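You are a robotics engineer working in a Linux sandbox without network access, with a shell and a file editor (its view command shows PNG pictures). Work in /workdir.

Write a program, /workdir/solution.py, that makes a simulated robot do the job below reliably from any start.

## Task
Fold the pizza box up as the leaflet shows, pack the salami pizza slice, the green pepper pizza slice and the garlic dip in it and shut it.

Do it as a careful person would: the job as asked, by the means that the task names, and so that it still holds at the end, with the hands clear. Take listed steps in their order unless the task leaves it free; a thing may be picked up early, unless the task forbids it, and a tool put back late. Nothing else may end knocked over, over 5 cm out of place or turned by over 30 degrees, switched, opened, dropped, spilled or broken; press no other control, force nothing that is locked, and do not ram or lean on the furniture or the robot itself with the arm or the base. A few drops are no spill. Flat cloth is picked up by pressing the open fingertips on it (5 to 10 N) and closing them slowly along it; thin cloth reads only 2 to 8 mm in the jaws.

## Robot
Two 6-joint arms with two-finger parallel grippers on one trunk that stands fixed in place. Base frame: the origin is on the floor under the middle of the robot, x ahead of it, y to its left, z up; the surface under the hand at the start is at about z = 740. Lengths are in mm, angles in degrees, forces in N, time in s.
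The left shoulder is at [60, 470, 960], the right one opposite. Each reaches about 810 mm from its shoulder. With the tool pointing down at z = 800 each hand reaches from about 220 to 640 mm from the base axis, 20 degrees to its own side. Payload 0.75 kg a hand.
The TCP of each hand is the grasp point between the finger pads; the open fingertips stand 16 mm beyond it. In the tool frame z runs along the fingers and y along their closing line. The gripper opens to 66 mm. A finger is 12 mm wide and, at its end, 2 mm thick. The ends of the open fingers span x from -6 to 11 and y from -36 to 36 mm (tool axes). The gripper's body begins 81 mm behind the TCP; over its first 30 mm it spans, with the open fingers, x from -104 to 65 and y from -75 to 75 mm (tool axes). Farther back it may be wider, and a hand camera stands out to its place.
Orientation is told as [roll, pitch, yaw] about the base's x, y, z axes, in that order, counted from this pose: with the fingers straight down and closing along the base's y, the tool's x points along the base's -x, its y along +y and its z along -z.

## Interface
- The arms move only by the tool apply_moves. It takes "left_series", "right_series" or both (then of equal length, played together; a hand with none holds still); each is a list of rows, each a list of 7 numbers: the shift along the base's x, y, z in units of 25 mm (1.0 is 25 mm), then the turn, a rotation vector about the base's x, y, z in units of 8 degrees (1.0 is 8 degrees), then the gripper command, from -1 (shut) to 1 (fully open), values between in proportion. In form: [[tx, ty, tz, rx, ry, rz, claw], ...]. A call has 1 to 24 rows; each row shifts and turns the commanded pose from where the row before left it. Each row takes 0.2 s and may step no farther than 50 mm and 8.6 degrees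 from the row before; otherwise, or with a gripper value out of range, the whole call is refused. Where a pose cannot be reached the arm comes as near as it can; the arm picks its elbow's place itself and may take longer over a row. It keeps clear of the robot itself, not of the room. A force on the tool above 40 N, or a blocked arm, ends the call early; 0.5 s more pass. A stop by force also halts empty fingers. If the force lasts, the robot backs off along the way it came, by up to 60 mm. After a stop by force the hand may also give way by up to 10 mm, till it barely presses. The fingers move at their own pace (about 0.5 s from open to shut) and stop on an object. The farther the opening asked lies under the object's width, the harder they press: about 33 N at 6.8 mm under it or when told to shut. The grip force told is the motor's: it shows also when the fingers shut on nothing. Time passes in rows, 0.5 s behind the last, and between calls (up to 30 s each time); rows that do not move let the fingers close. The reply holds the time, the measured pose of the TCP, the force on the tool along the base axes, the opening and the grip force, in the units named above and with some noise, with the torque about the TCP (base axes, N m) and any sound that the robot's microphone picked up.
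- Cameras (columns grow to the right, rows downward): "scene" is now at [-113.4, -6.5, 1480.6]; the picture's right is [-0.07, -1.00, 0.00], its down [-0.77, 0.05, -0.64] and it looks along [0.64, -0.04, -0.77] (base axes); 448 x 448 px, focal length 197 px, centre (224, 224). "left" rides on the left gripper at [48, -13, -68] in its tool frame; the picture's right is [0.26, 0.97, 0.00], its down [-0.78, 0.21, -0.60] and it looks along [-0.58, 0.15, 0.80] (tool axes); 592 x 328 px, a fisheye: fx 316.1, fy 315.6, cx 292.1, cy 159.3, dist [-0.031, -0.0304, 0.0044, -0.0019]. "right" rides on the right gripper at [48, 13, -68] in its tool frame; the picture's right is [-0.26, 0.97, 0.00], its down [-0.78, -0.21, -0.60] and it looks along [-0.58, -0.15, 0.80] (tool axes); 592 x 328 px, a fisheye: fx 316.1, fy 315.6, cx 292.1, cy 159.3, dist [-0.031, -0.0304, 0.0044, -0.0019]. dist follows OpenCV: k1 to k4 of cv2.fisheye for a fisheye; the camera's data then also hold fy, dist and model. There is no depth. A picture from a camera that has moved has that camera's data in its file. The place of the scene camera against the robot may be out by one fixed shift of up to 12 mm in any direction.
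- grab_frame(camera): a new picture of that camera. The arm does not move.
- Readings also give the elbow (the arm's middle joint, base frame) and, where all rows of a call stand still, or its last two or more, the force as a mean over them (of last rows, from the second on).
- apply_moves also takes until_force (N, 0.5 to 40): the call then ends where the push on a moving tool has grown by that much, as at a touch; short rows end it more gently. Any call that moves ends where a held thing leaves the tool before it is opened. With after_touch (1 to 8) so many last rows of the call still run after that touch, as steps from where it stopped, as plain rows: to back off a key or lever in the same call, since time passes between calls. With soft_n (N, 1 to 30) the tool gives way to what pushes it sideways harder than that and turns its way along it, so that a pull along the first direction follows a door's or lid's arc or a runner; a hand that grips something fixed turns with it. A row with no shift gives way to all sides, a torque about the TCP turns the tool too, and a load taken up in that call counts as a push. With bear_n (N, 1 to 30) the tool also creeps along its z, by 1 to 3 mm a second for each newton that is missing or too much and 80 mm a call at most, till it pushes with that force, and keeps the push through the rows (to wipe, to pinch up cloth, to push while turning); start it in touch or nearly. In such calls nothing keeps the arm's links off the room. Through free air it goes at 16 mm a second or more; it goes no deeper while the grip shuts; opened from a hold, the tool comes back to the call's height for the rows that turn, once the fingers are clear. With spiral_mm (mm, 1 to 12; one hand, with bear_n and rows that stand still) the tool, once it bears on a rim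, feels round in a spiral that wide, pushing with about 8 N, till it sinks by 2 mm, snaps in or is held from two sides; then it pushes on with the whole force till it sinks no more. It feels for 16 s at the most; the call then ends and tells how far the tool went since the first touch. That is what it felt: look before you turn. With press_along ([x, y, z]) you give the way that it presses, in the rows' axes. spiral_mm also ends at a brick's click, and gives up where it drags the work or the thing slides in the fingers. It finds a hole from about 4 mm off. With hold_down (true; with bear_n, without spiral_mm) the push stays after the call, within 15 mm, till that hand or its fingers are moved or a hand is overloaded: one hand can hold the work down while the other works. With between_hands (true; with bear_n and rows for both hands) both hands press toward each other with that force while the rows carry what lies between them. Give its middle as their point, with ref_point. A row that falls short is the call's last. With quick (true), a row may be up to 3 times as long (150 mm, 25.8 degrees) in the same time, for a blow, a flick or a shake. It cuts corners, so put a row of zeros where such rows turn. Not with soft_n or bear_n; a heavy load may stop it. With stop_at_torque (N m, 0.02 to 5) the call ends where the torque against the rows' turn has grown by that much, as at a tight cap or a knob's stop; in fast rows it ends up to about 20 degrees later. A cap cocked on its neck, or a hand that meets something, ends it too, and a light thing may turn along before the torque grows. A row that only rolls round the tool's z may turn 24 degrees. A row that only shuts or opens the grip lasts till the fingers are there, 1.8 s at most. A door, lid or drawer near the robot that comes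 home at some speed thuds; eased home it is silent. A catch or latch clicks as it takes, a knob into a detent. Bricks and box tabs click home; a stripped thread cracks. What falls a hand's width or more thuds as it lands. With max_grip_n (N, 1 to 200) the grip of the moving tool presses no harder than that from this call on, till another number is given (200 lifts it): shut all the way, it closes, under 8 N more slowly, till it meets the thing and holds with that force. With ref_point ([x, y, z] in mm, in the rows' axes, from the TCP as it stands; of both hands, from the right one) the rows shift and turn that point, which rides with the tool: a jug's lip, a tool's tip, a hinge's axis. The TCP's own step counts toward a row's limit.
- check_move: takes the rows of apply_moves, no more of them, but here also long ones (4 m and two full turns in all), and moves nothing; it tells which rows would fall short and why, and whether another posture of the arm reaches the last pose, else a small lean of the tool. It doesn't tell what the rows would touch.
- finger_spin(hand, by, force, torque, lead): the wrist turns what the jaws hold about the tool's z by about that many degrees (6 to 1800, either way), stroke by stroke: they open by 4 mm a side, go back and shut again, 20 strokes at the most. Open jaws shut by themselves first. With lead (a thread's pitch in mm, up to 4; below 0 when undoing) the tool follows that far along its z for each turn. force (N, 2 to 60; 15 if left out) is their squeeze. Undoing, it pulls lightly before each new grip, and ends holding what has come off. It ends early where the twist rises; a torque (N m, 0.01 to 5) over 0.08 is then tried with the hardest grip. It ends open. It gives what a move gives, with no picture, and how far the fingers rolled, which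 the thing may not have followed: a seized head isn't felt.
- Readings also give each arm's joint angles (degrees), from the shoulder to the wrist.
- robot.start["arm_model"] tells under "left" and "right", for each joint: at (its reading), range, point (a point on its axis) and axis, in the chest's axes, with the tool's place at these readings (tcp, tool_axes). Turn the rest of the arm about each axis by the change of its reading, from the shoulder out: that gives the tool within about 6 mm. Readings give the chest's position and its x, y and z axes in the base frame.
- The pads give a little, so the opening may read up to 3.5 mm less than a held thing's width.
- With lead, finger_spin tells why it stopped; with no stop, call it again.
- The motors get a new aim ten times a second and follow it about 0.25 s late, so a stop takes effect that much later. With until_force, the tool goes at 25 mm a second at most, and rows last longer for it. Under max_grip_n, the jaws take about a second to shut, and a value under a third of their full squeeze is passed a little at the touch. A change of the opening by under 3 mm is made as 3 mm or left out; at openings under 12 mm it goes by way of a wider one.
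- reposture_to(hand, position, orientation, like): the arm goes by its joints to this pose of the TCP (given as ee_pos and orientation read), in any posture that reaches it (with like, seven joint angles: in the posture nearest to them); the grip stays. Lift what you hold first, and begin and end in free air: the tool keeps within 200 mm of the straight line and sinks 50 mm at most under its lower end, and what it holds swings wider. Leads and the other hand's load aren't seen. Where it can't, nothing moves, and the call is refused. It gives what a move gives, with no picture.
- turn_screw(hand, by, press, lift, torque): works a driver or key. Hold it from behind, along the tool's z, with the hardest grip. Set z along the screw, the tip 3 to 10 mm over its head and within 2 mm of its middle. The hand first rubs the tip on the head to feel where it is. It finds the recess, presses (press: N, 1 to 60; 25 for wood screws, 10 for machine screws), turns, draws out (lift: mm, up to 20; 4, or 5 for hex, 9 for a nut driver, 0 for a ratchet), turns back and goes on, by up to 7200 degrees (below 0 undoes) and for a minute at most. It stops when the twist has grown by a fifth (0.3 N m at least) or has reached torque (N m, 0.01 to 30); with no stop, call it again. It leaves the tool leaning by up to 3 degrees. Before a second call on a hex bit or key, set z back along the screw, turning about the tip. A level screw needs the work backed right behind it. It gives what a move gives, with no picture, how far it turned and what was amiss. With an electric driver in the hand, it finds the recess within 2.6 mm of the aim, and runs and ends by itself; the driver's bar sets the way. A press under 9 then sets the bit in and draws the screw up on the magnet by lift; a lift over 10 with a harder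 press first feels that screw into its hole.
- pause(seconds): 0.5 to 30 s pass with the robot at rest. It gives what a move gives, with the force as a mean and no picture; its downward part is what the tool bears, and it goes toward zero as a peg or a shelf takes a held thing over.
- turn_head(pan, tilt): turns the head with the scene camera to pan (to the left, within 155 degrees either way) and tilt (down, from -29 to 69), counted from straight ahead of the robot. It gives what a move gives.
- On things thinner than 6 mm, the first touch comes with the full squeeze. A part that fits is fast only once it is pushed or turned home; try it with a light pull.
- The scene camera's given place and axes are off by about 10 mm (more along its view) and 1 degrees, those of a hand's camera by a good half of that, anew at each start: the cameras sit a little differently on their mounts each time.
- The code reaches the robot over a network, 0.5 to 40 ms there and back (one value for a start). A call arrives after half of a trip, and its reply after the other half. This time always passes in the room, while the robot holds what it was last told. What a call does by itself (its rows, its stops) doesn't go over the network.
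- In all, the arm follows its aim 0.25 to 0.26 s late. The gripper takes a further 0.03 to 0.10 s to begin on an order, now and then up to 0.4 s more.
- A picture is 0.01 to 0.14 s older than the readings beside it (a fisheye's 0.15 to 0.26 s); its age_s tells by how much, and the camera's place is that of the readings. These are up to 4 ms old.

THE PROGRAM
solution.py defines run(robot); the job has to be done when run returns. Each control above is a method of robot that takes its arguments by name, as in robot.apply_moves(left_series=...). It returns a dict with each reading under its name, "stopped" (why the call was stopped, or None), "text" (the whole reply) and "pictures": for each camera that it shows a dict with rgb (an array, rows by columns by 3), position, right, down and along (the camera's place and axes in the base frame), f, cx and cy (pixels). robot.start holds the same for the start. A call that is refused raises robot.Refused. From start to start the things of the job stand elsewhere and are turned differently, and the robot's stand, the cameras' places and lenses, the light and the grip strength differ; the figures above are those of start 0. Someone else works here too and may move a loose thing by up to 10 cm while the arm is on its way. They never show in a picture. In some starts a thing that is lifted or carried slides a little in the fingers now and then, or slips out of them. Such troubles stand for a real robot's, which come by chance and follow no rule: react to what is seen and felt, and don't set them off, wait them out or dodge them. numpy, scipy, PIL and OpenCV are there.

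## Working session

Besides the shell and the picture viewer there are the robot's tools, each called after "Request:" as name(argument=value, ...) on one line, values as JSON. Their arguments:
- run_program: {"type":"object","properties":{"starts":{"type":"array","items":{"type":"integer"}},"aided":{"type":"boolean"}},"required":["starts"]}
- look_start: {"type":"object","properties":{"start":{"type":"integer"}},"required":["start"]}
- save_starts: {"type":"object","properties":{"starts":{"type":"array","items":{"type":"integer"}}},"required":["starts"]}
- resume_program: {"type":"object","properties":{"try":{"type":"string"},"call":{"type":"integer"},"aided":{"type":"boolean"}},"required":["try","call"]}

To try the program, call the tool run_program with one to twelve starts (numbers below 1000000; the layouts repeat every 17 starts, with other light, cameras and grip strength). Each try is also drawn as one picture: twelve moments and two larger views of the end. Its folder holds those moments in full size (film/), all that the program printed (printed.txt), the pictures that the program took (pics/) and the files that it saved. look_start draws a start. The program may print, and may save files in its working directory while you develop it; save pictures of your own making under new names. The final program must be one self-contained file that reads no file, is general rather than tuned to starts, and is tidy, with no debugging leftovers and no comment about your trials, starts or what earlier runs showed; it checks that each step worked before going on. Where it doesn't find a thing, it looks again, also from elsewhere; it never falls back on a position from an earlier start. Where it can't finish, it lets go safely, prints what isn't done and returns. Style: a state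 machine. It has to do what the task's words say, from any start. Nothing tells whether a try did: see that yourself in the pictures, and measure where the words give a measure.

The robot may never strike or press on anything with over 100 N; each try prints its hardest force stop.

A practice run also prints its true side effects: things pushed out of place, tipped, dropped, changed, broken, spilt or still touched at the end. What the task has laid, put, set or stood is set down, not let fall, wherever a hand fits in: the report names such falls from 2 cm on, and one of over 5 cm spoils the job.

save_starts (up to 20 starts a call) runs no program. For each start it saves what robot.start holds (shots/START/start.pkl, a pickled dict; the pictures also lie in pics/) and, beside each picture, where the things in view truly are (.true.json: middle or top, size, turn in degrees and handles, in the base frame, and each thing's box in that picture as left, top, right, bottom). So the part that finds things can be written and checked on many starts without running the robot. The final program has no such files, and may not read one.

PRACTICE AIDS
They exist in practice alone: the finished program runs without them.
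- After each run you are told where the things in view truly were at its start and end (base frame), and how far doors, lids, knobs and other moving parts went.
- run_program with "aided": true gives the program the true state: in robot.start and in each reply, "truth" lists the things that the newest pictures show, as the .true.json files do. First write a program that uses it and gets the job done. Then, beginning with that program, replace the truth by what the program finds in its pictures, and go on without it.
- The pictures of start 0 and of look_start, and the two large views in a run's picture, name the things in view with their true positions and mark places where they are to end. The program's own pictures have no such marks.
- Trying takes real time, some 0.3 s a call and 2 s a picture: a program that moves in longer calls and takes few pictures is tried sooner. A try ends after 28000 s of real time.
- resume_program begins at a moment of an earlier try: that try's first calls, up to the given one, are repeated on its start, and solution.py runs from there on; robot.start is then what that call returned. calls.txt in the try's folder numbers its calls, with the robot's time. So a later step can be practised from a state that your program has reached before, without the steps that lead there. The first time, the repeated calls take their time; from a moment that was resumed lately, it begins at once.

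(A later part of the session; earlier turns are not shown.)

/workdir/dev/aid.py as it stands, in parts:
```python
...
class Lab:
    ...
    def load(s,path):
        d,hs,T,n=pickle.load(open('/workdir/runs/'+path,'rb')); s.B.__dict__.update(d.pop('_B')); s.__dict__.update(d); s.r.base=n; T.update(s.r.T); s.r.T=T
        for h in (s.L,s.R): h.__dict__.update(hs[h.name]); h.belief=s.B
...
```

```bash
cd /workdir; cat src/c_est.py
```

```text
# ---------------------------------------------------------------- where the hands and the box are

TIP = vec(2.6, 0, 16)
MOUNTS = {hand: (vec(48.5, -12.6 * s, -67.6),
                 np.array([[0.256 * s, 0.967, 0], [-0.776, 0.2055 * s, -0.596], [-0.576, 0.153 * s, 0.803]]))
          for hand, s in SIDE.items()}


def finger_edges(opening):
    """Points on the fingers' silhouette, the edges' directions there, and a point inside each finger."""
    points, directions, inside = [], [], []
    for s in (1, -1):
        w = s * opening / 2
        for start, way, steps in ((vec(-2.3, w, 16), vec(-0.356, 0.1 * s, -1), np.arange(2, 40, 2.0)),
                                  (vec(7.6, w + 1.89 * s, 16), vec(0.202, 0.442 * s, -1), np.arange(2, 20, 1.0)),
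                                  (vec(-2.3, w, 16), vec(1, 0, 0), np.arange(1.5, 9, 0.7))):
            points += [start + step * way for step in steps]
            directions += [way] * len(steps)
            inside += [vec(4, w + 2 * s, 5)] * len(steps)
    return np.array(points), np.array(directions), np.array(inside)


def image_normals(view, points, directions, inside):
    at = view.project(points)
    along = unit(view.project(points + 0.1 * directions) - at)
    normals = np.c_[along[:, 1], -along[:, 0]]
    return at, normals * np.sign(((at - view.project(inside)) * normals).sum(1))[:, None]


def mount_from_fingers(hand, view, opening):
    """Place and axes of a hand's camera in the tool frame, from the dark fingers in its picture."""
    place, axes = MOUNTS[hand]
    u, _, vt = np.linalg.svd(axes)
    points, directions, inside = finger_edges(opening)

    def mounted(x):
        view.place, view.axes = place + x[:3], u @ vt @ rot(x[3:]).T
        return view

    _, normals = image_normals(mounted(np.zeros(6)), points, directions, inside)
    shifts = np.stack(np.meshgrid(*[np.arange(-16.5, 17, 1.5)] * 3), -1).reshape(-1, 3)
    at = view.project(points[None] - shifts[:, None])
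    soft = cv2.GaussianBlur(np.minimum(view.light, 130), (0, 0), 2.5)
    contrast = (sample(soft, at + 3 * normals) - sample(soft, at - 3 * normals)) * view.shows(at, 5)
    x = np.r_[shifts[contrast.mean(1).argmax()], 0, 0, 0]
    for reach in (6, 4, 2):
        at, normals = image_normals(mounted(x), points, directions, inside)
        steps = np.arange(-reach - 1, reach + 1.01, 0.25)
        line = sample(view.light, at[:, None] + normals[:, None] * steps[:, None])
        rise = line[:, 8:] - line[:, :-8]
        found = (rise.max(1) > 15) & view.shows(at, reach + 2)
        edge = at + normals * steps[4:-4][rise.argmax(1)][:, None]
        x = least_squares(lambda y: np.r_[((mounted(y).project(points) - edge) * normals).sum(1) * found,
                                          y[:3] / 10, y[3:]], x, loss='cauchy', f_scale=0.7).x
    return mounted(x).place, view.axes


class Belief:
    """A Kalman filter over the arms' joint errors, the camera mounts, the box's pose and its creases."""

    OFFSETS = {'left': slice(0, 6), 'right': slice(18, 24)}
    SLACK = {'left': slice(6, 12), 'right': slice(24, 30)}
    MOUNT = {'left': slice(12, 18), 'right': slice(30, 36)}
    POSE, ANGLES = slice(36, 40), slice(40, 54)
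    SLACK_SPREAD = vec(0.15, 0.15, 0.2, 0.35, 0.45, 0.25)

    def __init__(self):
        self.x = np.zeros(54)
        self.x[39] = TABLE
        self.cov = np.diag(np.r_[np.zeros(36), 1, 1, 1, 1.5, np.full(14, 0.1)] ** 2)
        self.mounts, self.last_joints = {}, {}
        for hand in SIDE:
            q = inverse(hand, vec(400, 200 * SIDE[hand], 800), DOWNWARD)
            J = np.array([forward(hand, q + d)[0] - forward(hand, q)[0] for d in np.eye(6)]).T
            prior = np.diag(vec(2.5, 1.5, 2, 5, 3, 5) ** -2) + J.T @ J / 7.0 ** 2
            self.cov[self.OFFSETS[hand], self.OFFSETS[hand]] = np.linalg.inv(prior)
            self.cov[self.SLACK[hand], self.SLACK[hand]] = np.diag(self.SLACK_SPREAD ** 2)
            self.cov[self.MOUNT[hand], self.MOUNT[hand]] = np.diag(vec(0.4, 0.4, 2.0, 0.5, 0.5, 0.5) ** 2)

    def joint_error(self, hand, x=None):
        x = self.x if x is None else x
        return x[self.OFFSETS[hand]] + x[self.SLACK[hand]]

    def aim_camera(self, view, hand, q, x):
        p, R = forward(hand, q + self.joint_error(hand, x))
        place, axes = self.mounts[hand]
        shift, swing = x[self.MOUNT[hand]][:3], rot(x[self.MOUNT[hand]][3:])
        place = TIP + swing @ (place - TIP) + vec(shift[0], shift[1], 0) + shift[2] * unit(place - TIP)
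        view.place, view.axes = p + R @ place, axes @ swing.T @ R.T

    def frames(self, x=None):
        x = self.x if x is None else x
        return panel_frames(x[self.POSE], x[self.ANGLES])

    def direction(self, local):
        return rot_z(self.x[38]) @ local

    def place(self, local):
        return self.x[[36, 37, 39]] + self.direction(local)

    def local(self, point):
        return (point - self.x[[36, 37, 39]]) @ rot_z(self.x[38])

    def panel(self, name, **changes):
        """Rotation and origin of a panel, with some creases at other angles than they have."""
        angles = [changes.get(crease, self.angle(crease)) for crease in CREASES]
        turns, origins = panel_frames(self.x[self.POSE], angles)
        k = list(PANELS).index(name)
        return turns[k], origins[k]

    def angle(self, crease):
        return self.x[40 + CREASES.index(crease)]

    def spread(self, crease):
        k = 40 + CREASES.index(crease)
        return math.sqrt(self.cov[k, k])

    def assume(self, index, value, spread):
        self.x[index] = value
        self.cov[index, :] = self.cov[:, index] = 0
        self.cov[index, index] = spread ** 2

    def expect(self, crease, angle, spread):
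        self.assume(40 + CREASES.index(crease), angle, spread)

    def loosen(self, mm, degrees):
        self.cov[[36, 37, 38], [36, 37, 38]] += vec(mm, mm, degrees) ** 2

    def forget_slack(self, hand, q):
        """The play in the gears settles anew as the joints turn."""
        keep = math.exp(-norm(q - self.last_joints.get(hand, q)) / 25 - 0.05)
        part = self.SLACK[hand]
        self.x[part] *= keep
        self.cov[part, :] *= keep
        self.cov[:, part] *= keep
        self.cov[part, part] += np.diag(self.SLACK_SPREAD ** 2) * (1 - keep ** 2)
        self.last_joints[hand] = q

    def silhouette(self, view, x):
        """The outline samples that should show against the table: owners, points on the panels, pixels, normals."""
        turns, origins = frames = self.frames(x)
        R = turns[EDGE_OWNERS]
        points = np.einsum('nij,nj->ni', R, EDGE_POINTS) + origins[EDGE_OWNERS]
        outward = np.einsum('nij,nj->ni', R, EDGE_NORMALS)
        at, normals = image_normals(view, points, np.cross(outward, R[:, :, 2]), points - outward)
        face = np.sign(((view.project(points + R[:, :, 2]) - at) * normals).sum(1)) * HALF_CARD
        at = view.project(points + R[:, :, 2] * face[:, None])
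        keep = view.shows(at, -60) & (unit(points - view.place) @ view.axes[2] > 0.3)
        for gap in (1.5, 5):
            rays = view.rays(at + gap * normals)
            keep &= np.isinf(card_depths(frames, view.place, rays).min(0)) & (rays[:, 2] < -0.05)
        return EDGE_OWNERS[keep], (EDGE_POINTS + UP * face[:, None])[keep], at[keep], normals[keep]

    def linearise(self, view, hand, q, x, basis):
        """The silhouette at x, and how its pixels move along each column of the basis."""
        self.aim_camera(view, hand, q, x)
        owners, local, at, normals = self.silhouette(view, x)
        motion = np.zeros((len(at), 2, basis.shape[1]))
        for k, column in enumerate(basis.T):
            y = x + 0.01 * column
            self.aim_camera(view, hand, q, y)
            turns, origins = self.frames(y)
            motion[:, :, k] = (view.project(np.einsum('nij,nj->ni', turns[owners], local) + origins[owners]) - at) * 100
        self.aim_camera(view, hand, q, x)
        return owners, at, normals, motion

    def observe(self, view, hand, q):
        """Fit the card's outline to a hand's picture; returns the share of it that was found and its size."""
        self.forget_slack(hand, q)
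        values, vectors = np.linalg.eigh(self.cov)
        root = vectors * np.sqrt(np.maximum(values, 1e-12))
        card = card_mask(view)
        z = self.search(view, hand, q, root, card)
        for reach in (12, 7, 4, 3):
            owners, at, normals, motion = self.linearise(view, hand, q, self.x + root @ z, root)
            found, miss, telling = find_edges(view, card, at, normals, reach)
            J = np.einsum('ni,nik->nk', normals, motion)[found]
            step = np.zeros(len(z))
            for _ in range(6):
                weight = 0.35 / (1 + ((miss[found] - J @ step) / (reach / 3)) ** 2) / (reach / 3) ** 2
                information = np.eye(len(z)) + J.T @ (J * weight[:, None])
                step = np.linalg.solve(information, J.T @ (weight * miss[found]) - z)
            z = z + step
        agree = np.zeros(len(at), bool)
        agree[found] = abs(miss[found] - J @ step) < 1.8
        fit = Fit(self.x + root @ z, root @ np.linalg.inv(information) @ root.T, owners, agree, telling, norm(z))
        self.aim_camera(view, hand, q, fit.x)
        return fit

    def search(self, view, hand, q, root, card):
        """Coarse search of the whole prior for the state that puts card inside the outline and table outside."""
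        random = np.random.default_rng(0)
        z, spread = np.zeros(len(root)), np.eye(len(root))
        for _ in range(4):
            _, at, normals, motion = self.linearise(view, hand, q, self.x + root @ z, root)
            if len(at) < 10:
                break
            at, normals, motion, start = at[::2], normals[::2], motion[::2], z
            for _ in range(3):
                steps = random.standard_normal((400, len(z))) @ spread.T + z - start
                moved = at + np.einsum('nik,mk->mni', motion, steps)
                blur = float(np.clip(np.median(((moved - at) * normals).sum(2).std(0)) / 2, 2, 14))
                soft = cv2.GaussianBlur(card, (0, 0), blur)
                score = (sample(soft, moved - blur * normals) - sample(soft, moved + blur * normals)).sum(1)
                best = steps[np.argsort(0.5 * ((steps + start) ** 2).sum(1) - score)[:40]]
                z = start + best.mean(0)
                spread = np.linalg.cholesky(0.8 * np.cov(best.T) + 0.25 * spread @ spread.T)
        return z

    def accept(self, fit):
        self.x, self.cov = fit.x, fit.cov


class Fit:
    """The outcome of laying the box's outline over one picture."""

    def __init__(self, x, cov, owners, agree, telling, surprise):
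        self.x, self.cov, self.surprise = x, cov, surprise
        self.owners, self.agree, self.telling = owners, agree, telling | agree
        self.count = int(agree.sum())
        self.share = self.count / max(1, self.telling.sum())


def card_mask(view):
    """+1 on brown card, -1 on the green table, 0 where the picture is too dark or neither."""
    mask = np.clip((view.warmth + 0.01) / 0.05, -1, 1)
    return (mask * np.clip((view.light - 55) / 25, 0, 1)).astype(np.float32)


def find_edges(view, card, at, normals, reach):
    """Along each normal: whether card gives way to table, how far off, and whether the picture could tell."""
    steps = np.arange(-reach - 2, reach + 2.1, 0.5)
    line = at[:, None] + normals[:, None] * steps[:, None]
    warmth, kind = sample(view.warmth, line), sample(card, line)
    drop = warmth[:, 2:-6] - warmth[:, 6:-2]
    drop[(kind[:, :-8] < 0.2) | (kind[:, 8:] > -0.2)] = 0
    best = drop.argmax(1)
    near = np.clip(best[:, None] + np.arange(-2, 3), 0, drop.shape[1] - 1)
    weight = np.take_along_axis(drop, near, 1).clip(0) ** 2 + 1e-12
    miss = (steps[4:-4][near] * weight).sum(1) / weight.sum(1)
    seen = view.shows(at)
    return (drop.max(1) > 0.03) & seen, miss, seen & (abs(kind[:, [0, -1]]).min(1) > 0.5)
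```

```bash
cd /workdir; cat src/d_hand.py src/e_flap.py src/f_tray.py dev/aid.py dev/mk.sh
```

```text
# ---------------------------------------------------------------- moving a hand

PLAY = vec(0.26, 0.65, 0.4, 0.15, 0.2, 0.25)
STIFFNESS = vec(72, 290, 225, 115, 125, 30)
UNBORNE = vec(13.1, 4.6, 2.6)
NO_FORCE = np.zeros(3)


class Trouble(Exception):
    """A step did not go as it should."""


class Hand:
    """One arm. Moves are asked for where things truly are; joint errors, sag and play are made up for."""

    def __init__(self, robot, belief, name):
        self.robot, self.belief, self.name = robot, belief, name
        self.reply, self.queue = robot.start, []
        self.width = self.opening()
        self.restart()

    def restart(self):
        q = self.joints()
        self.told = q + self.give(q, TIP, NO_FORCE)
        self.rest = self.told.copy()
        self.aim, self.force, self.at = self.pose(), NO_FORCE, TIP

    def reading(self, what):
        return self.reply[self.name + '_' + what]

    def opening(self):
        return self.reading('opening')

    def joints(self):
        rough = np.array(self.reading('joint angles'), float)[[0, 1, 3, 4, 5, 6]]
        q = inverse(self.name, np.array(self.reading('ee_pos'), float), from_rpy(self.reading('orientation')), rough)
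        return q if q is not None and abs(q - rough).max() < 1 else rough

    def pose(self):
        return forward(self.name, self.joints() + self.belief.joint_error(self.name))

    def point(self, at=None):
        p, R = self.pose()
        return p + R @ (self.at if at is None else at)

    def goal(self, at=None):
        return self.aim[0] + self.aim[1] @ (self.at if at is None else at)

    def solve(self, p, R):
        q = inverse(self.name, p, R, self.told)
        if q is None or (q < JOINT_LOW).any() or (q > JOINT_HIGH).any():
            raise Trouble('the %s hand cannot reach %s' % (self.name, p.round()))
        return q

    def ease(self, poses, at=TIP):
        """How many degrees the joints stay from their limits along these poses; negative if they cannot follow."""
        least, last = 40.0, None
        for point, R in poses:
            q = inverse(self.name, point - R @ at, R, (0, 0, 90, 0, 90, 0) if last is None else last)
            if q is None or (last is not None and abs(q - last).max() > 100) or (point - R @ at)[0] < 250:
                return -50.0
            least, last = min(least, *(q - JOINT_LOW), *(JOINT_HIGH - q), q[2] - 16, q[4] - 12), q
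        return least

    def give(self, q, at, force):
        """How far the soft joints must be commanded past q to bear the arm and to push with this force."""
        def work(joints):
            elbow, wrist, p, R = links(self.name, joints)
            return ((p + R @ at) @ force + UNBORNE @ vec(elbow[2], wrist[2], p[2])) / 1000
        torque = (np.array([work(q + 0.1 * d) for d in np.eye(6)]) - work(q)) / math.radians(0.1)
        return np.degrees(torque / STIFFNESS)

    def add_row(self, q, width, force):
        self.aim, self.width, self.force = forward(self.name, q), width, force
        want = q - self.belief.joint_error(self.name) + self.give(q, self.at, force)
        change = want - self.rest
        told = np.where(abs(change) > 0.04, want + PLAY * np.sign(change), self.told)
        told[2] = max(told[2], 13.0)
        (p0, R0), (p1, R1) = forward(self.name, self.told), forward(self.name, told)
        self.told, self.rest = told, np.clip(self.rest, told - PLAY, told + PLAY)
        row = np.r_[(p1 - p0) / 25, rotvec(R1 @ R0.T) / 8]
        parts = int(max(norm(row[:3]) / 1.95, norm(row[3:]) / 1.06)) + 1
        self.queue += [[float(v) for v in row / parts] + [float(np.clip(width / 33 - 1, -1, 1))]] * parts

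    def move(self, point=None, R=None, at=None, width=None, force=NO_FORCE, rows=1, step=30.0, turn=6.0):
        """Queue a straight move of the tool point `at`."""
        self.at = self.at if at is None else at
        start, R0, width0, force0 = self.goal(), self.aim[1], self.width, self.force
        way = np.zeros(3) if point is None else point - start
        swing = np.zeros(3) if R is None else rotvec(R @ R0.T)
        width = width0 if width is None else width
        rows = max(rows, math.ceil(norm(way) / step), math.ceil(norm(swing) / turn))
        for t in np.arange(1, rows + 1) / rows:
            Rt = rot(swing * t) @ R0
            self.add_row(self.solve(start + way * t - Rt @ self.at, Rt), width0 + (width - width0) * t,
                         force0 + (force - force0) * t)
        return self

    def swing(self, point, R, at=TIP, width=None):
        """Queue a move that is straight in the joints."""
        self.at = at
        q0, q1 = self.solve(*self.aim), self.solve(point - R @ at, R)
        (p0, R0), (p1, R1) = self.aim, forward(self.name, q1)
        rows = math.ceil(max(norm(p1 - p0) / 38, norm(rotvec(R1 @ R0.T)) / 7, abs(q1 - q0).max() / 8, 1))
        for t in np.arange(1, rows + 1) / rows:
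            self.add_row(q0 + (q1 - q0) * t, self.width if width is None else width, NO_FORCE)
        return self

    def travel(self, point, R, at=TIP, width=None, height=75.0):
        """Queue a way to this pose that first rises to a height over the table and comes down from above."""
        level = TABLE + height
        if self.goal(TIP)[2] < level - 2:
            self.move(np.r_[self.goal(TIP)[:2], level], at=TIP)
        self.swing(np.r_[point[:2], max(point[2], level)], R, at, width)
        return self.move(point) if point[2] < level else self

    def run(self, free=False, **options):
        """Play the queued rows. `free` says that they end clear of everything, so the drift can be measured."""
        rows, self.queue = self.queue, []
        for k in range(0, len(rows), 24):
            self.reply = self.robot.apply_moves(**{self.name + '_series': rows[k:k + 24]}, **options)
            if self.reply['stopped']:
                self.restart()
                raise Trouble(self.reply['stopped'])
            if 'out of reach' in self.reply['text']:
                self.restart()
                raise Trouble('the %s hand fell short' % self.name)
        if free:
            q = self.joints()
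            drift = q + self.give(q, TIP, NO_FORCE) - self.rest
            self.told, self.rest = self.told + drift, self.rest + drift
        return self

    def attempt(self, **options):
        """Like run, for moves whose outcome is looked at afterwards; a stop only ends them early."""
        try:
            self.run(**options)
        except Trouble as stop:
            print('stopped:', str(stop)[:60])
            return False
        return True

    def settle(self, within=2.0):
        """Finish a move in free air close to its goal."""
        self.run(free=True)
        for _ in range(3):
            if norm(self.point() - self.goal()) < within:
                break
            self.move().run(free=True)
        return self

    def picture(self):
        self.queue += [[0.0] * 6 + [float(np.clip(self.width / 33 - 1, -1, 1))]]
        self.run()
        view = View(self.robot.grab_frame(camera=self.name)['pictures'][self.name])
        if self.name not in self.belief.mounts:
            self.belief.mounts[self.name] = mount_from_fingers(self.name, view, self.opening())
        self.belief.aim_camera(view, self.name, self.joints(), self.belief.x)
        return view




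# ---------------------------------------------------------------- folding a flap whose parent lies on the table

CARD_GRIP = 24
EDGE_GRIP = 16
MOST_TILT = 42
PIN_FORCE = 24


def fingertip(width, side):
    return vec(2.6, side * width / 2, 16)


class Flap:
    """The moves of one hand on one flap. Places are given outward from the crease and up from the table."""

    SHAPES = {'side+': ((86.5, 0), 49), 'side-': ((-86.5, 0), 49), 'inner': ((0, -144), 51.5),
              'wing+': ((82, 240), 40), 'wing-': ((-82, 240), 40), 'flap': ((0, 313.6), 40)}

    def __init__(self, belief, hand, name, station=0.0):
        self.belief, self.hand, self.name = belief, hand, name
        self.lever = 23
        self.out = vec(*PANELS[name][2], 0)
        self.axis = np.cross(self.out, UP)
        middle, self.length = self.SHAPES[name]
        self.middle = vec(*middle, 0) + station * abs(self.axis)
        toward = (shoulder(hand.name) - self.place(0, 0)) * vec(1, 1, 0)
        camera = self.axis * (1 if belief.direction(self.axis) @ toward > 0 else -1)
        self.upright = np.column_stack([camera, np.cross(camera, UP), -UP])
        self.outer = float(np.sign(self.upright[:, 1] @ self.out))

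    def angle(self):
        return self.belief.angle(self.name) + (self.belief.angle('top') if self.name == 'inner' else 0)

    def place(self, out, up):
        return self.belief.place(self.middle + self.out * out + UP * up)

    def along(self, angle, distance, off=0.0):
        """A point of the flap at this angle; `off` is counted toward its outer face."""
        return self.place(distance * cos(angle) + off * sin(angle), HALF_CARD + distance * sin(angle) - off * cos(angle))

    def tilted(self, inward):
        return self.belief.direction(rot(self.axis * inward) @ self.upright)

    def push(self, down, inward=0.0):
        return -down * UP - inward * self.belief.direction(self.out)

    def edge(self, angle):
        return vec(self.length * cos(angle) + HALF_CARD * sin(angle),
                   HALF_CARD + self.length * sin(angle) - HALF_CARD * cos(angle))

    def hover(self):
        return self.place(15, 80), self.tilted(0)

    def pinch_flat(self):
        """The outer fingertip feels for the edge on the table, the inner one comes down to pin the card."""
        hand, length = self.hand, self.length
        width = min(66, length + 17)
        outer = fingertip(width, self.outer)
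        hand.move(self.place(length + 5, 7), self.tilted(-5), at=outer, width=width).settle()
        hand.move(self.place(length + 4, 0), force=self.push(2), rows=2)
        hand.move(self.place(length - 1, 0), force=self.push(2), rows=2)
        hand.move(R=self.tilted(-4.3), force=self.push(PIN_FORCE - 2), rows=2).run()
        for tilt, less in ((-3.3, 3), (-2.7, 6.2), (-2.1, 9.4)):
            hand.move(self.place(length - 1, max(0, 3 + (width - 3) * sin(tilt))), self.tilted(tilt),
                      at=fingertip(max(width - less, width - 6), self.outer), width=width - less, force=self.push(PIN_FORCE, 6))
        hand.run(max_grip_n=EDGE_GRIP)
        return hand.opening() + 1.5 - length

    def pinch_raised(self):
        """The inner fingertip pins the card, then the outer finger closes on the flap's raised edge."""
        hand, (out, up) = self.hand, self.edge(self.angle())
        inside, clear = min(62 - out + 0.1 * up, self.length + 3), min(59 - max(out, 0), self.length + 3)
        pin, width = fingertip(66, -self.outer), inside + out - 0.1 * up
        hand.move(self.place(-clear, up + 10), self.tilted(-1), at=pin, width=66).settle()
        hand.move(self.place(-clear, 9)).move(self.place(-inside, 8)).settle()
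        hand.move(self.place(-inside, 2), force=self.push(3), rows=2).move(force=self.push(3))
        hand.move(self.place(-inside, 3), force=self.push(PIN_FORCE - 2), rows=2)
        hand.move(self.place(-inside, 3), at=fingertip(width, -self.outer), width=width - (5 if up < 35 else 2),
                  force=self.push(PIN_FORCE, 4), rows=3)
        hand.run(max_grip_n=EDGE_GRIP)
        return inside

    def path(self, inside, start, end):
        """Angles of the flap, with the tilt and the opening that bring it there while the inner tip stays put."""
        first, steps = max(0.0, self.edge(start)[1] - 3), []
        for angle in np.arange(start + 1, end + 1):
            height = min(first, max(self.length - self.lever, first - 0.45 * (angle - start)))
            span = self.edge(angle) + vec(inside, -3)
            tilt = math.degrees(math.atan2(span[1], span[0]) - math.asin(min(1, height / norm(span))))
            tilt = float(np.clip(tilt, 0, MOST_TILT))
            width = span @ vec(cos(tilt), sin(tilt)) - 0.1 * height
            if angle > 90 + tilt or (steps and steps[-1][0] > 90 + steps[-1][1]):
                span = self.edge(angle) - height * vec(cos(angle), sin(angle)) + vec(inside, -3)
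                tilt, width = math.degrees(math.atan2(span[1], span[0])), norm(span)
                if tilt > MOST_TILT or (self.edge(angle) + vec(inside, -3)) @ vec(cos(tilt), sin(tilt)) < 1:
                    break
            steps.append((angle, tilt, width))
            if tilt >= MOST_TILT and angle - tilt < 40:
                break
        return steps

    def sweep(self, end, hold=0.0):
        """Pin the card with the inner fingertip and bend the flap with the outer finger, toward this angle."""
        hand, start = self.hand, self.angle()
        inside = self.pinch_flat() if start < 4 else self.pinch_raised()
        self.note('pinch')
        pin = self.place(-inside, 3) if start >= 4 else hand.goal(fingertip(hand.opening(), -self.outer))
        pin[2] = self.place(0, 3)[2]
        steps, last = self.path(inside, start, end), (start, 0, hand.opening())
        grip = EDGE_GRIP if start < 50 else CARD_GRIP
        for step in steps:
            angle, tilt, width = step
            if step is steps[-1] or abs(tilt - last[1]) > 5 or last[2] - width > 3.5 or angle - last[0] > 9:
                wedged = float(np.clip((55 - angle + tilt) / 13, 0, 1))
                hand.move(pin, self.tilted(tilt), at=fingertip(width - 1, -self.outer),
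                          width=max(0, width - 4 - 12 * wedged) if width > 16 else 0,
                          force=self.push(PIN_FORCE, 3 + 3 * wedged))
                last = step
                if tilt >= MOST_TILT and len(hand.queue) >= 3 and step is not steps[-1]:
                    if not hand.attempt(max_grip_n=grip) or hand.opening() > width + 3:
                        break
                    grip = CARD_GRIP
        if hand.queue:
            hand.attempt(max_grip_n=grip)
        self.note('top%.0f/%.0f/%.0f' % last)
        if hold and last[0] > 120 and hand.opening() < last[2] + 5:
            if not hand.force.any():
                hand.move(force=self.push(12), rows=2).attempt()
            for _ in range(math.ceil(hold / 30)):
                hand.reply = hand.robot.pause(seconds=hold / math.ceil(hold / 30))
            self.note('held')
        width, tilt = hand.opening(), last[1]
        pin = hand.point(fingertip(width, -self.outer))
        for k in (1, 2, 3, 4):
            wide = width + (66 - width) * k / 4
            hand.move(pin + max(0, k - 2) * 3 * UP, self.tilted(tilt * (1 - k / 4)), at=fingertip(wide, -self.outer),
                      width=wide, force=self.push(max(0, 15 - 5 * k)), turn=8)
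        hand.move(hand.goal() + 55 * UP).attempt()
        return last[0]


# ---------------------------------------------------------------- ears and the front wall

def axes_from(fingers, closing):
    """Tool axes with the fingers pointing one way and closing along another."""
    closing = unit(closing - (closing @ fingers) * fingers)
    return np.column_stack([np.cross(closing, fingers), closing, fingers])


def either_way(hand, poses):
    """The poses, or the same with the hand turned round, whichever suits the arm better."""
    return max(poses, [(p, R @ rot_z(180)) for p, R in poses], key=hand.ease)


def pin(belief, hand, spot, force):
    """Press the card to the table with a shut hand that leans toward its own shoulder."""
    point = belief.place(vec(*spot, 3))
    back = unit((shoulder(hand.name) - point) * vec(1, 1, 0))
    R = axes_from(-UP * cos(20) - back * sin(20), np.cross(UP, back))
    R = either_way(hand, [(point, R)])[0][1]
    hand.travel(point + 8 * UP, R, width=0).settle(3)
    hand.move(point - UP, force=-3 * UP, rows=2).move(point, force=-force * UP, rows=2).run()


def ear_poses(belief, name, angles):
    side, end = (1 if '+' in name else -1), (1 if 'back' in name else -1)
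    poses = []
    for angle in angles:
        R, origin = belief.panel(name, **{name: angle})
        poses.append((origin + R @ vec(side * 118, end * 123, 0), axes_from(-side * R[:, 0], R[:, 2])))
    return poses


def fold_ear(belief, hand, name, angle):
    start = belief.angle(name)
    there, back = np.linspace(start, angle, int(abs(angle - start) / 8) + 2), np.linspace(angle, 0.58 * angle, 8)[1:]
    poses = either_way(hand, ear_poses(belief, name, np.r_[there, back]))
    point, R = poses[0]
    hand.travel(point - 32 * R[:, 2], R, width=30).settle().move(point).settle()
    hand.move(width=0, rows=4).attempt(max_grip_n=CARD_GRIP)
    hand.note('ear')
    for point, R in poses[1:len(there)]:
        hand.move(point, R, turn=8.2)
    hand.attempt()
    hand.note('turned')
    for point, R in poses[len(there):]:
        hand.move(point, R, turn=8.2)
    hand.move(width=22, rows=2).move(point - 32 * R[:, 2]).attempt()


def raise_front(belief, hand):
    """Carry the inner wall up and inward, so that the front wall under it comes upright."""
    start = vec(*[belief.angle(name) for name in ('front', 'top', 'inner')])

    def pose(angles):
        R, origin = belief.panel('inner', **dict(zip(('front', 'top', 'inner'), angles)))
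        return origin + R @ vec(0, -170, 0), axes_from(R[:, 1], R[:, 2])

    keys = [start, vec(25, 5, 90), vec(55, 3, 75), vec(78, 2, 55), vec(97, 1, 38), vec(60, 1, 55)]
    path = [a + (b - a) * t for a, b in zip(keys, keys[1:]) for t in (0.25, 0.5, 0.75, 1)]
    poses = either_way(hand, [pose(angles) for angles in [start] + path])
    point, R = poses[0]
    hand.travel(point - 50 * R[:, 2], R, width=36).settle().move(point).settle()
    hand.move(width=0, rows=4).attempt(max_grip_n=CARD_GRIP)
    hand.note('wall')
    inward = belief.direction(vec(0, 1, 0))
    for k, (angles, (point, R)) in enumerate(zip(path, poses[1:])):
        hand.move(point, R, force=inward * min(angles[0] / 6, 8) * (k < 16) - 2 * UP)
        if k % 4 == 3:
            hand.attempt()
            hand.note('up')
    hand.move(width=36, rows=2).move(point - 50 * R[:, 2]).attempt()


def roll_inner_wall(belief, hand):
    """One finger rolls the inner wall over the ears and down; the other meets it outside the front wall."""
    inward = belief.direction(vec(0, 1, 0))
    R = either_way(hand, [(belief.place(vec(0, -100, 50)), axes_from(-UP, inward))])[0][1]
    lead = np.sign(R[:, 1] @ inward)

    def touch(angles):
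        turn, origin = belief.panel('inner', **dict(zip(('front', 'top', 'inner'), angles)))
        return origin + turn @ vec(0, -177, -HALF_CARD)

    start = vec(*[belief.angle(name) for name in ('front', 'top', 'inner')])
    hand.travel(touch(start) - 25 * inward, R, at=fingertip(66, lead), width=66, height=115).settle()
    hand.move(touch(start) - 4 * inward)
    for angles, outer, push in (((75, 2, 65), -200, (4, 3)), ((92, 5, 75), -200, (4, 8)), ((92, 20, 90), -110, (2, 12)),
                                ((90, 50, 90), -92, (0, 12)), ((90, 75, 90), -90, (0, 8)), ((90, 90, 90), -88, (0, 6))):
        point = touch(angles)
        width = min(66, belief.local(point)[1] - outer)
        hand.move(hand.goal(), at=hand.at)
        start, width0 = hand.goal(), hand.width
        for t in (0.33, 0.67, 1):
            wide = width0 + (width - width0) * t
            hand.move(start + (point - start) * t, at=fingertip(wide, lead), width=wide, force=inward * push[0] - UP * push[1])
        hand.attempt(max_grip_n=200)
        hand.note('roll')
    hand.move(width=0, rows=4, force=-6 * UP).attempt()
    hand.note('squeezed')
    hand.move(at=TIP, width=30, rows=2).move(hand.goal() + 60 * UP).attempt()
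import pickle
np.set_printoptions(precision=1,suppress=True,linewidth=220)
NAMES={'right side':'side+','left side':'side-','right front ear':'front ear+','left front ear':'front ear-','right back ear':'back ear+','left back ear':'back ear-','front wall':'front','wall top':'top','inner wall':'inner','back wall':'back','lid':'lid','right lid wing':'wing+','left lid wing':'wing-','lid flap':'flap'}
def ab(k): return ''.join(w[0] for w in k.split()[:-1])+(k.split()[-1][0] if ' ' in k else k[:2])+(k[-1] if k[-1] in '+-' else '')
class Logged:
    def __init__(s, robot):
        s._r = robot; s.start = robot.start; s.Refused = robot.Refused; s.log = [('start', {}, robot.start)]; s.T={}; s.now={}; s._up(robot.start)
    def _up(s,r):
        t=r.get('truth'); t=(t['things'] if isinstance(t,dict) else t) or []
        s.now={NAMES.get(x['name'].replace('pizza box ',''),x['name']):x for x in t}; s.T.update(s.now)
    def __getattr__(s, name):
        f = getattr(s._r, name)
        def g(**kw):
            r = f(**kw)
            if r.get('sound') or 'click' in r['text'] or 'thud' in r['text']: print('SOUND',r.get('sound') or r['text'][-150:])
            s.log.append((name, kw, r)); s._up(r); return r
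        return g
    def note(s, *a): s.log.append(('note', a, {}))
    def ang(s,n): return s.T[n]['now']
    def state(s):
        b=s.now.get('pizza box')
        return ('%.0f,%.0f,%.0f y%.0f t%.0f '%(*b['centre'],b['yaw'],b.get('tilt',0)) if b else '')+' '.join('%s=%.0f'%(ab(k),s.now[k]['now']) for k in CREASES if k in s.now and abs(s.now[k]['now'])>1.5)
    def save(s):
        with open('log.pkl', 'wb') as f: pickle.dump(s.log, f)
class Lab:
    def __init__(s, robot):
        s.r=robot; s.B=Belief(); s.L=Hand(robot,s.B,'left'); s.R=Hand(robot,s.B,'right')
        if 'pizza box' in robot.T: s.sync(12,3)
    def sync(s,mm=6,deg=1.5,pose=True):
        b=s.r.T['pizza box']
        if pose: s.B.assume(36,b['centre'][0],mm); s.B.assume(37,b['centre'][1],mm); s.B.assume(38,b['yaw'],deg)
        for k in CREASES:
            if k in s.r.T: s.B.expect(k,s.r.T[k]['now'],0.3 if k in s.r.now else 3)
    def W(s,u,v,z): x=s.B.x; return vec(x[36],x[37],x[39])+rot_z(x[38])@vec(u,v,z)
    def D(s,u,v,z): return rot_z(s.B.x[38])@vec(u,v,z)
    def local(s,p): return (p-s.W(0,0,0))@rot_z(s.B.x[38])
    def O(s,yaw,tilt=(0,0,0)): return rot_z(s.B.x[38])@rot(tilt)@rot_z(yaw)@DOWNWARD
    def look(s,H,loose=0,quiet=True):
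        v=H.picture(); s.sync(pose=False); s.B.loosen(loose,loose/4); s.r.note('belief',H.name,H.joints(),s.B.x.copy(),s.B.cov.copy(),dict(s.B.mounts)); f=s.B.observe(v,H.name,H.joints())
        if f.share>0.5 and f.count>15: s.B.accept(f)
        else: quiet=False
        H.aim=H.pose()
        if not quiet: print('look',H.name,f.count,'%.2f %.1f'%(f.share,f.surprise),s.B.x[36:40])
        return v
    def rep(s,H,tag):
        Rb=rot_z(s.B.x[38]); print(tag,s.local(H.point()).round(),'e',((H.point()-H.goal())@Rb).round(),'F',(np.array(H.reading('wrist_force'))@Rb).round(),'o%.0f/%.0f'%(H.opening(),H.reading('finger_force')),s.r.state())
    def ckpt(s,name):
        n=s.r.base+len([x for x in s.r.log if x[0] not in('note','start')])
        d={k:v for k,v in s.__dict__.items() if k not in ('r','L','R','B')}; d['_B']=s.B.__dict__
        hs={h.name:{k:v for k,v in h.__dict__.items() if k not in('robot','belief','reply')} for h in (s.L,s.R)}
        pickle.dump((d,hs,s.r.T,n),open('ck_%s.pkl'%name,'wb')); print('CK',name,n)
    def load(s,path):
        d,hs,T,n=pickle.load(open('/workdir/runs/'+path,'rb')); s.B.__dict__.update(d.pop('_B')); s.__dict__.update(d); s.r.base=n; T.update(s.r.T); s.r.T=T
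        for h in (s.L,s.R): h.__dict__.update(hs[h.name]); h.belief=s.B
def run(robot):
    L = Logged(robot); L.base=0
    try: main(Lab(L))
    except Trouble as e: print('TROUBLE',e,L.state())
    except Exception:
        import traceback; print(''.join(traceback.format_exc().splitlines(True)[-7:]))
    finally: L.save()
VERBOSE=True
def _note(f,tag):
    A=f.hand; B=f.belief; w=A.opening(); r=A.robot
    loc=lambda s:B.local(A.point(fingertip(w,s)))-f.middle
    i,o=loc(-f.outer),loc(f.outer); th=r.ang(f.name)+(r.ang('top') if f.name=='inner' else 0); F=np.array(A.reading('wrist_force'))
    if VERBOSE: print('%s i%.0f,%.0f o%.0f,%.0f F%.0f,%.0f w%.0f/%.0f a%.0f'%(tag,i@f.out,i[2],o@f.out,o[2],F[2],F@B.direction(f.out),w,A.reading('finger_force'),th),end=' | ')
Flap.note=_note
def see(X,H,quiet=True):
    v=H.picture(); b=X.r.T['pizza box']; B=X.B
    d=vec(*b['centre'][:2],b['yaw'])-B.x[36:39]; d[2]=wrap(d[2]); old=getattr(X,'off',None)
    if old is None: X.sync(8,2)
    else: B.x[36:39]+=d+old; B.loosen(1.5,0.7)
    X.sync(pose=False); X.r.note('belief',H.name,H.joints(),B.x.copy(),B.cov.copy(),dict(B.mounts)); f=B.observe(v,H.name,H.joints())
    if f.share>0.5 and f.count>15: B.accept(f)
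    else: quiet=False
    X.off=B.x[36:39]-vec(*b['centre'][:2],b['yaw']); X.off[2]=wrap(X.off[2]); H.aim=H.pose()
    if not quiet: print('look',H.name,f.count,'%.2f %.1f'%(f.share,f.surprise),X.off,B.x[39].round(1))
def over(X,f):
    H=f.hand
    H.travel(*f.hover(),width=66).run(True); see(X,H)
def drag(X,H,at,to):
    B=X.B; R=rot_z(20)@DOWNWARD; p=B.place(vec(*at,0)); d=vec(to[0]-B.x[36],to[1]-B.x[37],0)
    H.travel(p+10*UP,R,width=0).settle(); H.move(p+3*UP,force=-10*UP,rows=3).move(p+3*UP+d,force=-10*UP+4*unit(d),step=15).move(p+d+3*UP,force=-10*UP).move(p+d+70*UP).run(True)
def survey(X,H,spots):
    for u,v,yaw in spots:
        H.travel(X.B.place(vec(u,v,130)),X.O(yaw),width=66).run(True); see(X,H,False)
def fold(X,f,goal=85,home=None,most=8,end=170,hold=0):
    for k in range(most):
        over(X,f); a=f.angle()
        if k: print('RES',X.r.state())
        if a>goal: break
        if home is not None and abs(X.B.x[36]-home[0])>30: drag(X,f.hand,(0,0),home); over(X,f)
        f.sweep(end,hold)
def _hnote(H,tag):
    B=H.belief; F=np.array(H.reading('wrist_force'))@rot_z(B.x[38])
    if VERBOSE: print(tag,'p%.0f,%.0f,%.0f'%tuple(B.local(H.point())),'F%.0f,%.0f,%.0f'%tuple(F),'w%.0f/%.0f'%(H.opening(),H.reading('finger_force')),H.robot.state())
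Hand.note=_hnote
#!/bin/bash
cd /workdir; cat src/a_geom.py src/b_box.py src/c_est.py src/d_hand.py src/e_flap.py src/f_tray.py dev/aid.py "$@" > solution.py; python3 -m py_compile solution.py
```

View /workdir/start0/pics/000_scene.png

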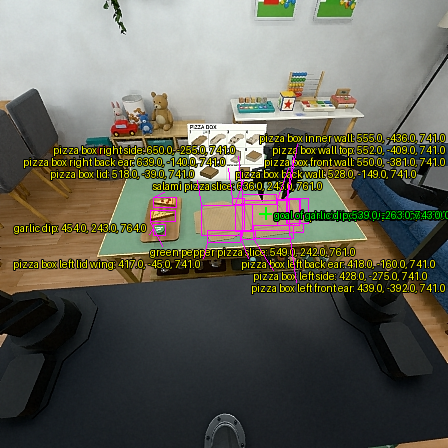

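```bash
cd /workdir; ls runs/029_start15 runs/029_start15/film runs/030_start15 pics | head -80; cat dev/e24.py; cat dev/e23.py; cat shots/15/pics/*scene.true.json | python3 -c "
import sys,json
d=json.load(sys.stdin)
for t in (d['things'] if isinstance(d,dict) else d): print({k:v for k,v in t.items() if k not in ('box',)})
" | cut -c1-330
```

```text
pics:

runs/029_start15:
calls.txt
ck_g.pkl
ck_h.pkl
film
film.png
log.pkl
pics
printed.txt
solution.py

runs/029_start15/film:
00_161s.png
01_170s.png
02_181s.png
03_206s.png
04_220s.png
05_232s.png
06_245s.png
07_259s.png
08_274s.png
09_305s.png
10_322s.png
11_338s.png

runs/030_start15:
calls.txt
film
film.png
log.pkl
pics
printed.txt
solution.py
def main(X):
    X.load('025_start15/ck_b.pkl'); A=X.R; B=X.B
    f=Flap(B,A,'side+',10); f.lever=32
    for end,hold in ((134,150),(150,0),(150,20),(160,20)):
        over(X,f); print('RES',X.r.state())
        if f.angle()>93: break
        f.sweep(end,hold)
    over(X,f); print('RES',X.r.state())
def main(X):
    X.load('028_start15/ck_f.pkl'); A=X.R; B=X.B
    pin(B,X.L,(0,300),22); X.L.note('pin')
    raise_front(B,A)
    A.travel(B.place(vec(0,-140,130)),X.O(20),width=66).run(True); see(X,A); print(X.r.state()); X.ckpt('g')
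    roll_inner_wall(B,A)
    A.travel(B.place(vec(0,-90,130)),X.O(20),width=66).run(True); see(X,A); print(X.r.state()); X.ckpt('h')
{'name': 'pizza box', 'centre': [409.0, -217.0, 741.0], 'size': [173.0, 183.0, 3.0], 'yaw': -8.0, 'tilt': 0, 'foot_top_z': [740.0, 743.0]}
{'name': 'salami pizza slice', 'centre': [542.0, 241.0, 761.0], 'size': [115.0, 56.0, 18.0], 'yaw': -90.0, 'tilt': 0, 'foot_top_z': [752.0, 770.0]}
{'name': 'pizza box inside', 'top': [409.0, -216.0, 743.0], 'size': [146.0, 146.0], 'yaw': -8.0}
{'name': 'green pepper pizza slice', 'centre': [455.0, 239.0, 761.0], 'size': [115.0, 56.0, 18.0], 'yaw': 90.0, 'tilt': 0, 'foot_top_z': [752.0, 770.0]}
{'name': 'garlic dip', 'centre': [360.0, 240.0, 764.0], 'size': [51.0, 51.0, 24.0], 'yaw': -90.0, 'tilt': 0, 'foot_top_z': [752.0, 776.0]}
{'name': 'pizza serving board', 'centre': [450.0, 240.0, 746.0], 'size': [170.0, 280.0, 12.0], 'yaw': -90.0, 'tilt': 0, 'foot_top_z': [740.0, 752.0]}
{'name': 'pizza box left back ear', 'centre': [316.0, -86.0, 741.0], 'handles': [[329.0, -67.0, 741.0]], 'moves': 'turns', 'axis': [0.99, -0.15, 0.0], 'pivot': [311.0, -113.0, 741.0], 'now': 0.0, 'shut_open': [90.0, 0.0]}
{'name': 'pizza box lid flap', 'centre': [458.0, 113.0, 741.0], 'handles': [[460.0, 126.0, 741.0]], 'moves': 'turns', 'axis': [0.99, -0.15, 0.0], 'pivot': [455.0, 93.0, 741.0], 'now': 0.0, 'shut_open': [90.0, 0.0]}
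{'name': 'pizza box left lid wing', 'centre': [343.0, 26.0, 741.0], 'handles': [[331.0, 39.0, 741.0]], 'moves': 'turns', 'axis': [0.15, 0.99, 0.0], 'pivot': [361.0, 20.0, 741.0], 'now': 0.0, 'shut_open': [90.0, 0.0]}
{'name': 'pizza box left side', 'centre': [299.0, -201.0, 741.0], 'moves': 'turns', 'axis': [0.15, 0.99, 0.0], 'pivot': [323.0, -204.0, 741.0], 'now': 0.0, 'shut_open': [90.0, 0.0]}
{'name': 'pizza box back wall', 'centre': [426.0, -102.0, 741.0], 'moves': 'turns', 'axis': [0.99, -0.15, 0.0], 'pivot': [422.0, -127.0, 741.0], 'now': -0.0, 'shut_open': [90.0, 0.0]}
{'name': 'pizza box lid', 'centre': [442.0, 8.0, 741.0], 'moves': 'turns', 'axis': [0.99, -0.15, 0.0], 'pivot': [430.0, -78.0, 741.0], 'now': 0.0, 'shut_open': [90.0, 0.0]}
{'name': 'pizza box right lid wing', 'centre': [543.0, -4.0, 741.0], 'handles': [[558.0, 5.0, 741.0]], 'moves': 'turns', 'axis': [-0.15, -0.99, 0.0], 'pivot': [523.0, -4.0, 741.0], 'now': 0.0, 'shut_open': [90.0, 0.0]}
{'name': 'pizza box left front ear', 'centre': [282.0, -317.0, 741.0], 'handles': [[288.0, -341.0, 741.0]], 'moves': 'turns', 'axis': [-0.99, 0.15, 0.0], 'pivot': [285.0, -288.0, 741.0], 'now': -0.0, 'shut_open': [90.0, 0.0]}
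{'name': 'pizza box right back ear', 'centre': [536.0, -119.0, 741.0], 'handles': [[535.0, -98.0, 741.0]], 'moves': 'turns', 'axis': [0.99, -0.15, 0.0], 'pivot': [532.0, -146.0, 741.0], 'now': 0.0, 'shut_open': [90.0, 0.0]}
{'name': 'pizza box front wall', 'centre': [392.0, -332.0, 741.0], 'moves': 'turns', 'axis': [-0.99, 0.15, 0.0], 'pivot': [395.0, -308.0, 741.0], 'now': -0.0, 'shut_open': [90.0, 0.0]}
```

View /workdir/runs/029_start15/film.png

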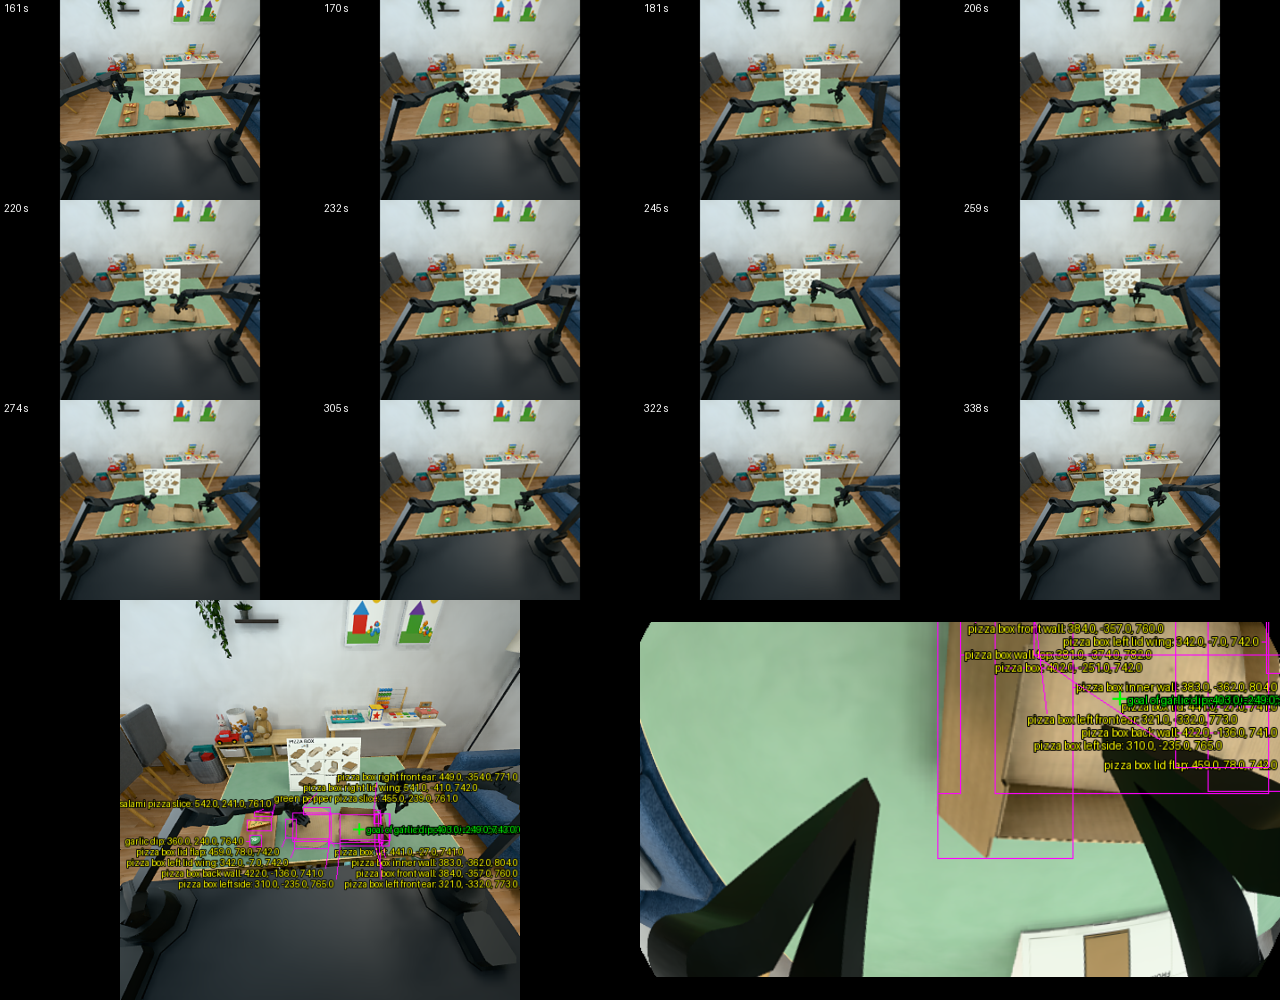

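```bash
cd /workdir; cat runs/029_start15/printed.txt | cut -c1-260; ls /tmp/*.png 2>/dev/null; ls runs/00[2-8]*/pics | head -60
```

```text
pin p0,299,5 F3,-3,26 w0/26 398,-275,742 y-10 t0 in=75 si+=77 fe+=79 fe-=79
wall p2,-153,23 F-2,-2,3 w2/20 398,-275,742 y-10 t0 in=75 si+=77 fe+=79 si-=71 fe-=79
up p2,-134,45 F-2,-9,2 w2/20 397,-274,748 y-10 t4 fr=8 to=4 in=105 si+=77 fe+=79 si-=71 fe-=79
up p2,-103,66 F-2,-9,4 w2/21 397,-274,741 y-10 t0 fr=60 to=3 in=72 si+=76 fe+=80 si-=71 fe-=79
up p1,-78,73 F-1,-7,2 w2/20 397,-274,742 y-10 t0 fr=86 in=48 si+=75 fe+=88 si-=70 fe-=89
up p1,-66,74 F-4,-12,4 w2/21 397,-274,743 y-10 t1 fr=98 in=40 si+=74 fe+=127 si-=69 fe-=115
up p1,-110,70 F3,3,-2 w2/21 397,-274,742 y-10 t0 fr=59 in=57 si+=74 fe+=80 si-=68 fe-=80
397,-274,741 y-10 t0 fr=47 in=60 si+=74 fe+=80 fe-=80
CK g 194
roll p-3,-80,73 F-3,-3,2 w66/0 397,-274,741 y-10 t0 fr=67 to=2 in=83 si+=74 fe+=81 si-=68 fe-=80
roll p-1,-54,63 F-1,-2,5 w66/0 397,-274,741 y-10 t0 fr=86 to=2 in=84 si+=74 fe+=100 si-=71 fe-=111
roll p-0,-45,54 F-6,2,22 w52/2 397,-274,741 y-10 t0 fr=95 to=6 in=83 si+=79 fe+=114 si-=78 fe-=128
stopped: stopped in row 4 (right hand): the force on the tool passed 
roll p3,-72,56 F1,-1,1 w38/0 398,-273,742 y-10 t0 fr=91 to=4 in=87 si+=79 fe+=97 si-=78 fe-=118
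stopped: stopped in row 4 (right hand): the force on the tool passed 
roll p4,-74,57 F-2,-2,2 w29/0 399,-268,741 y-10 t0 fr=89 to=4 in=87 si+=78 fe+=95 si-=77 fe-=111
stopped: stopped in row 4 (right hand): the force on the tool passed 
roll p6,-73,58 F-1,-2,5 w12/0 401,-259,741 y-10 t0 fr=85 to=4 in=88 si+=78 fe+=88 si-=77 fe-=99
squeezed p6,-73,58 F-1,-1,17 w0/26 401,-259,742 y-10 t0 fr=78 to=4 in=92 si+=78 fe+=87 si-=77 fe-=92
402,-251,742 y-10 t0 fr=50 in=76 fe+=80 si-=73 fe-=80
CK h 207
/tmp/a.png
/tmp/r0.png
/tmp/sc0.png
/tmp/sc1.png
runs/002_start2/pics:
000_left.json
000_left.png
000_right.json
000_right.png
000_scene.json
000_scene.png

runs/003_start2/pics:
000_left.json
000_left.png
000_right.json
000_right.png
000_scene.json
000_scene.png
002_right.json
002_right.png
004_right.json
004_right.png
006_right.json
006_right.png
009_right.json
009_right.png
011_right.json
011_right.png
013_right.json
013_right.png
015_right.json
015_right.png
017_right.json
017_right.png
018_scene.json
018_scene.png

runs/004_start3/pics:
000_left.json
000_left.png
000_right.json
000_right.png
000_scene.json
000_scene.png
003_right.json
003_right.png
005_right.json
005_right.png
008_right.json
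008_right.png
010_right.json
010_right.png
012_right.json
012_right.png
015_right.json
015_right.png
017_right.json
017_right.png
019_right.json
019_right.png
022_right.json
022_right.png
026_left.json
```

```bash
cd /workdir; cat dev/mont.py; python3 dev/mont.py 3 0.6 runs/003_start2/pics/0*_right.png
```

```text
import sys,glob
from PIL import Image, ImageDraw
def mont(fs,out='/tmp/a.png',cols=3,scale=1.0,rot=True):
    ims=[]
    for f in fs:
        im=Image.open(f).convert('RGB')
        if rot and im.size[0]==592: im=im.rotate(180)
        elif im.size==(448,448): im=im.crop((0,40,448,288)).resize((592,328),Image.LANCZOS)
        im=im.resize((int(im.size[0]*scale),int(im.size[1]*scale)),Image.LANCZOS)
        ImageDraw.Draw(im).text((30,3),f.split('/')[-1],fill=(255,0,0))
        ims.append(im)
    w,h=ims[0].size
    W=Image.new('RGB',(w*min(cols,len(ims)),h*((len(ims)+cols-1)//cols)))
    for j,im in enumerate(ims): W.paste(im,((j%cols)*w,(j//cols)*h))
    W.save(out)
if __name__=='__main__':
    mont(sys.argv[3:],cols=int(sys.argv[1]),scale=float(sys.argv[2]))
```

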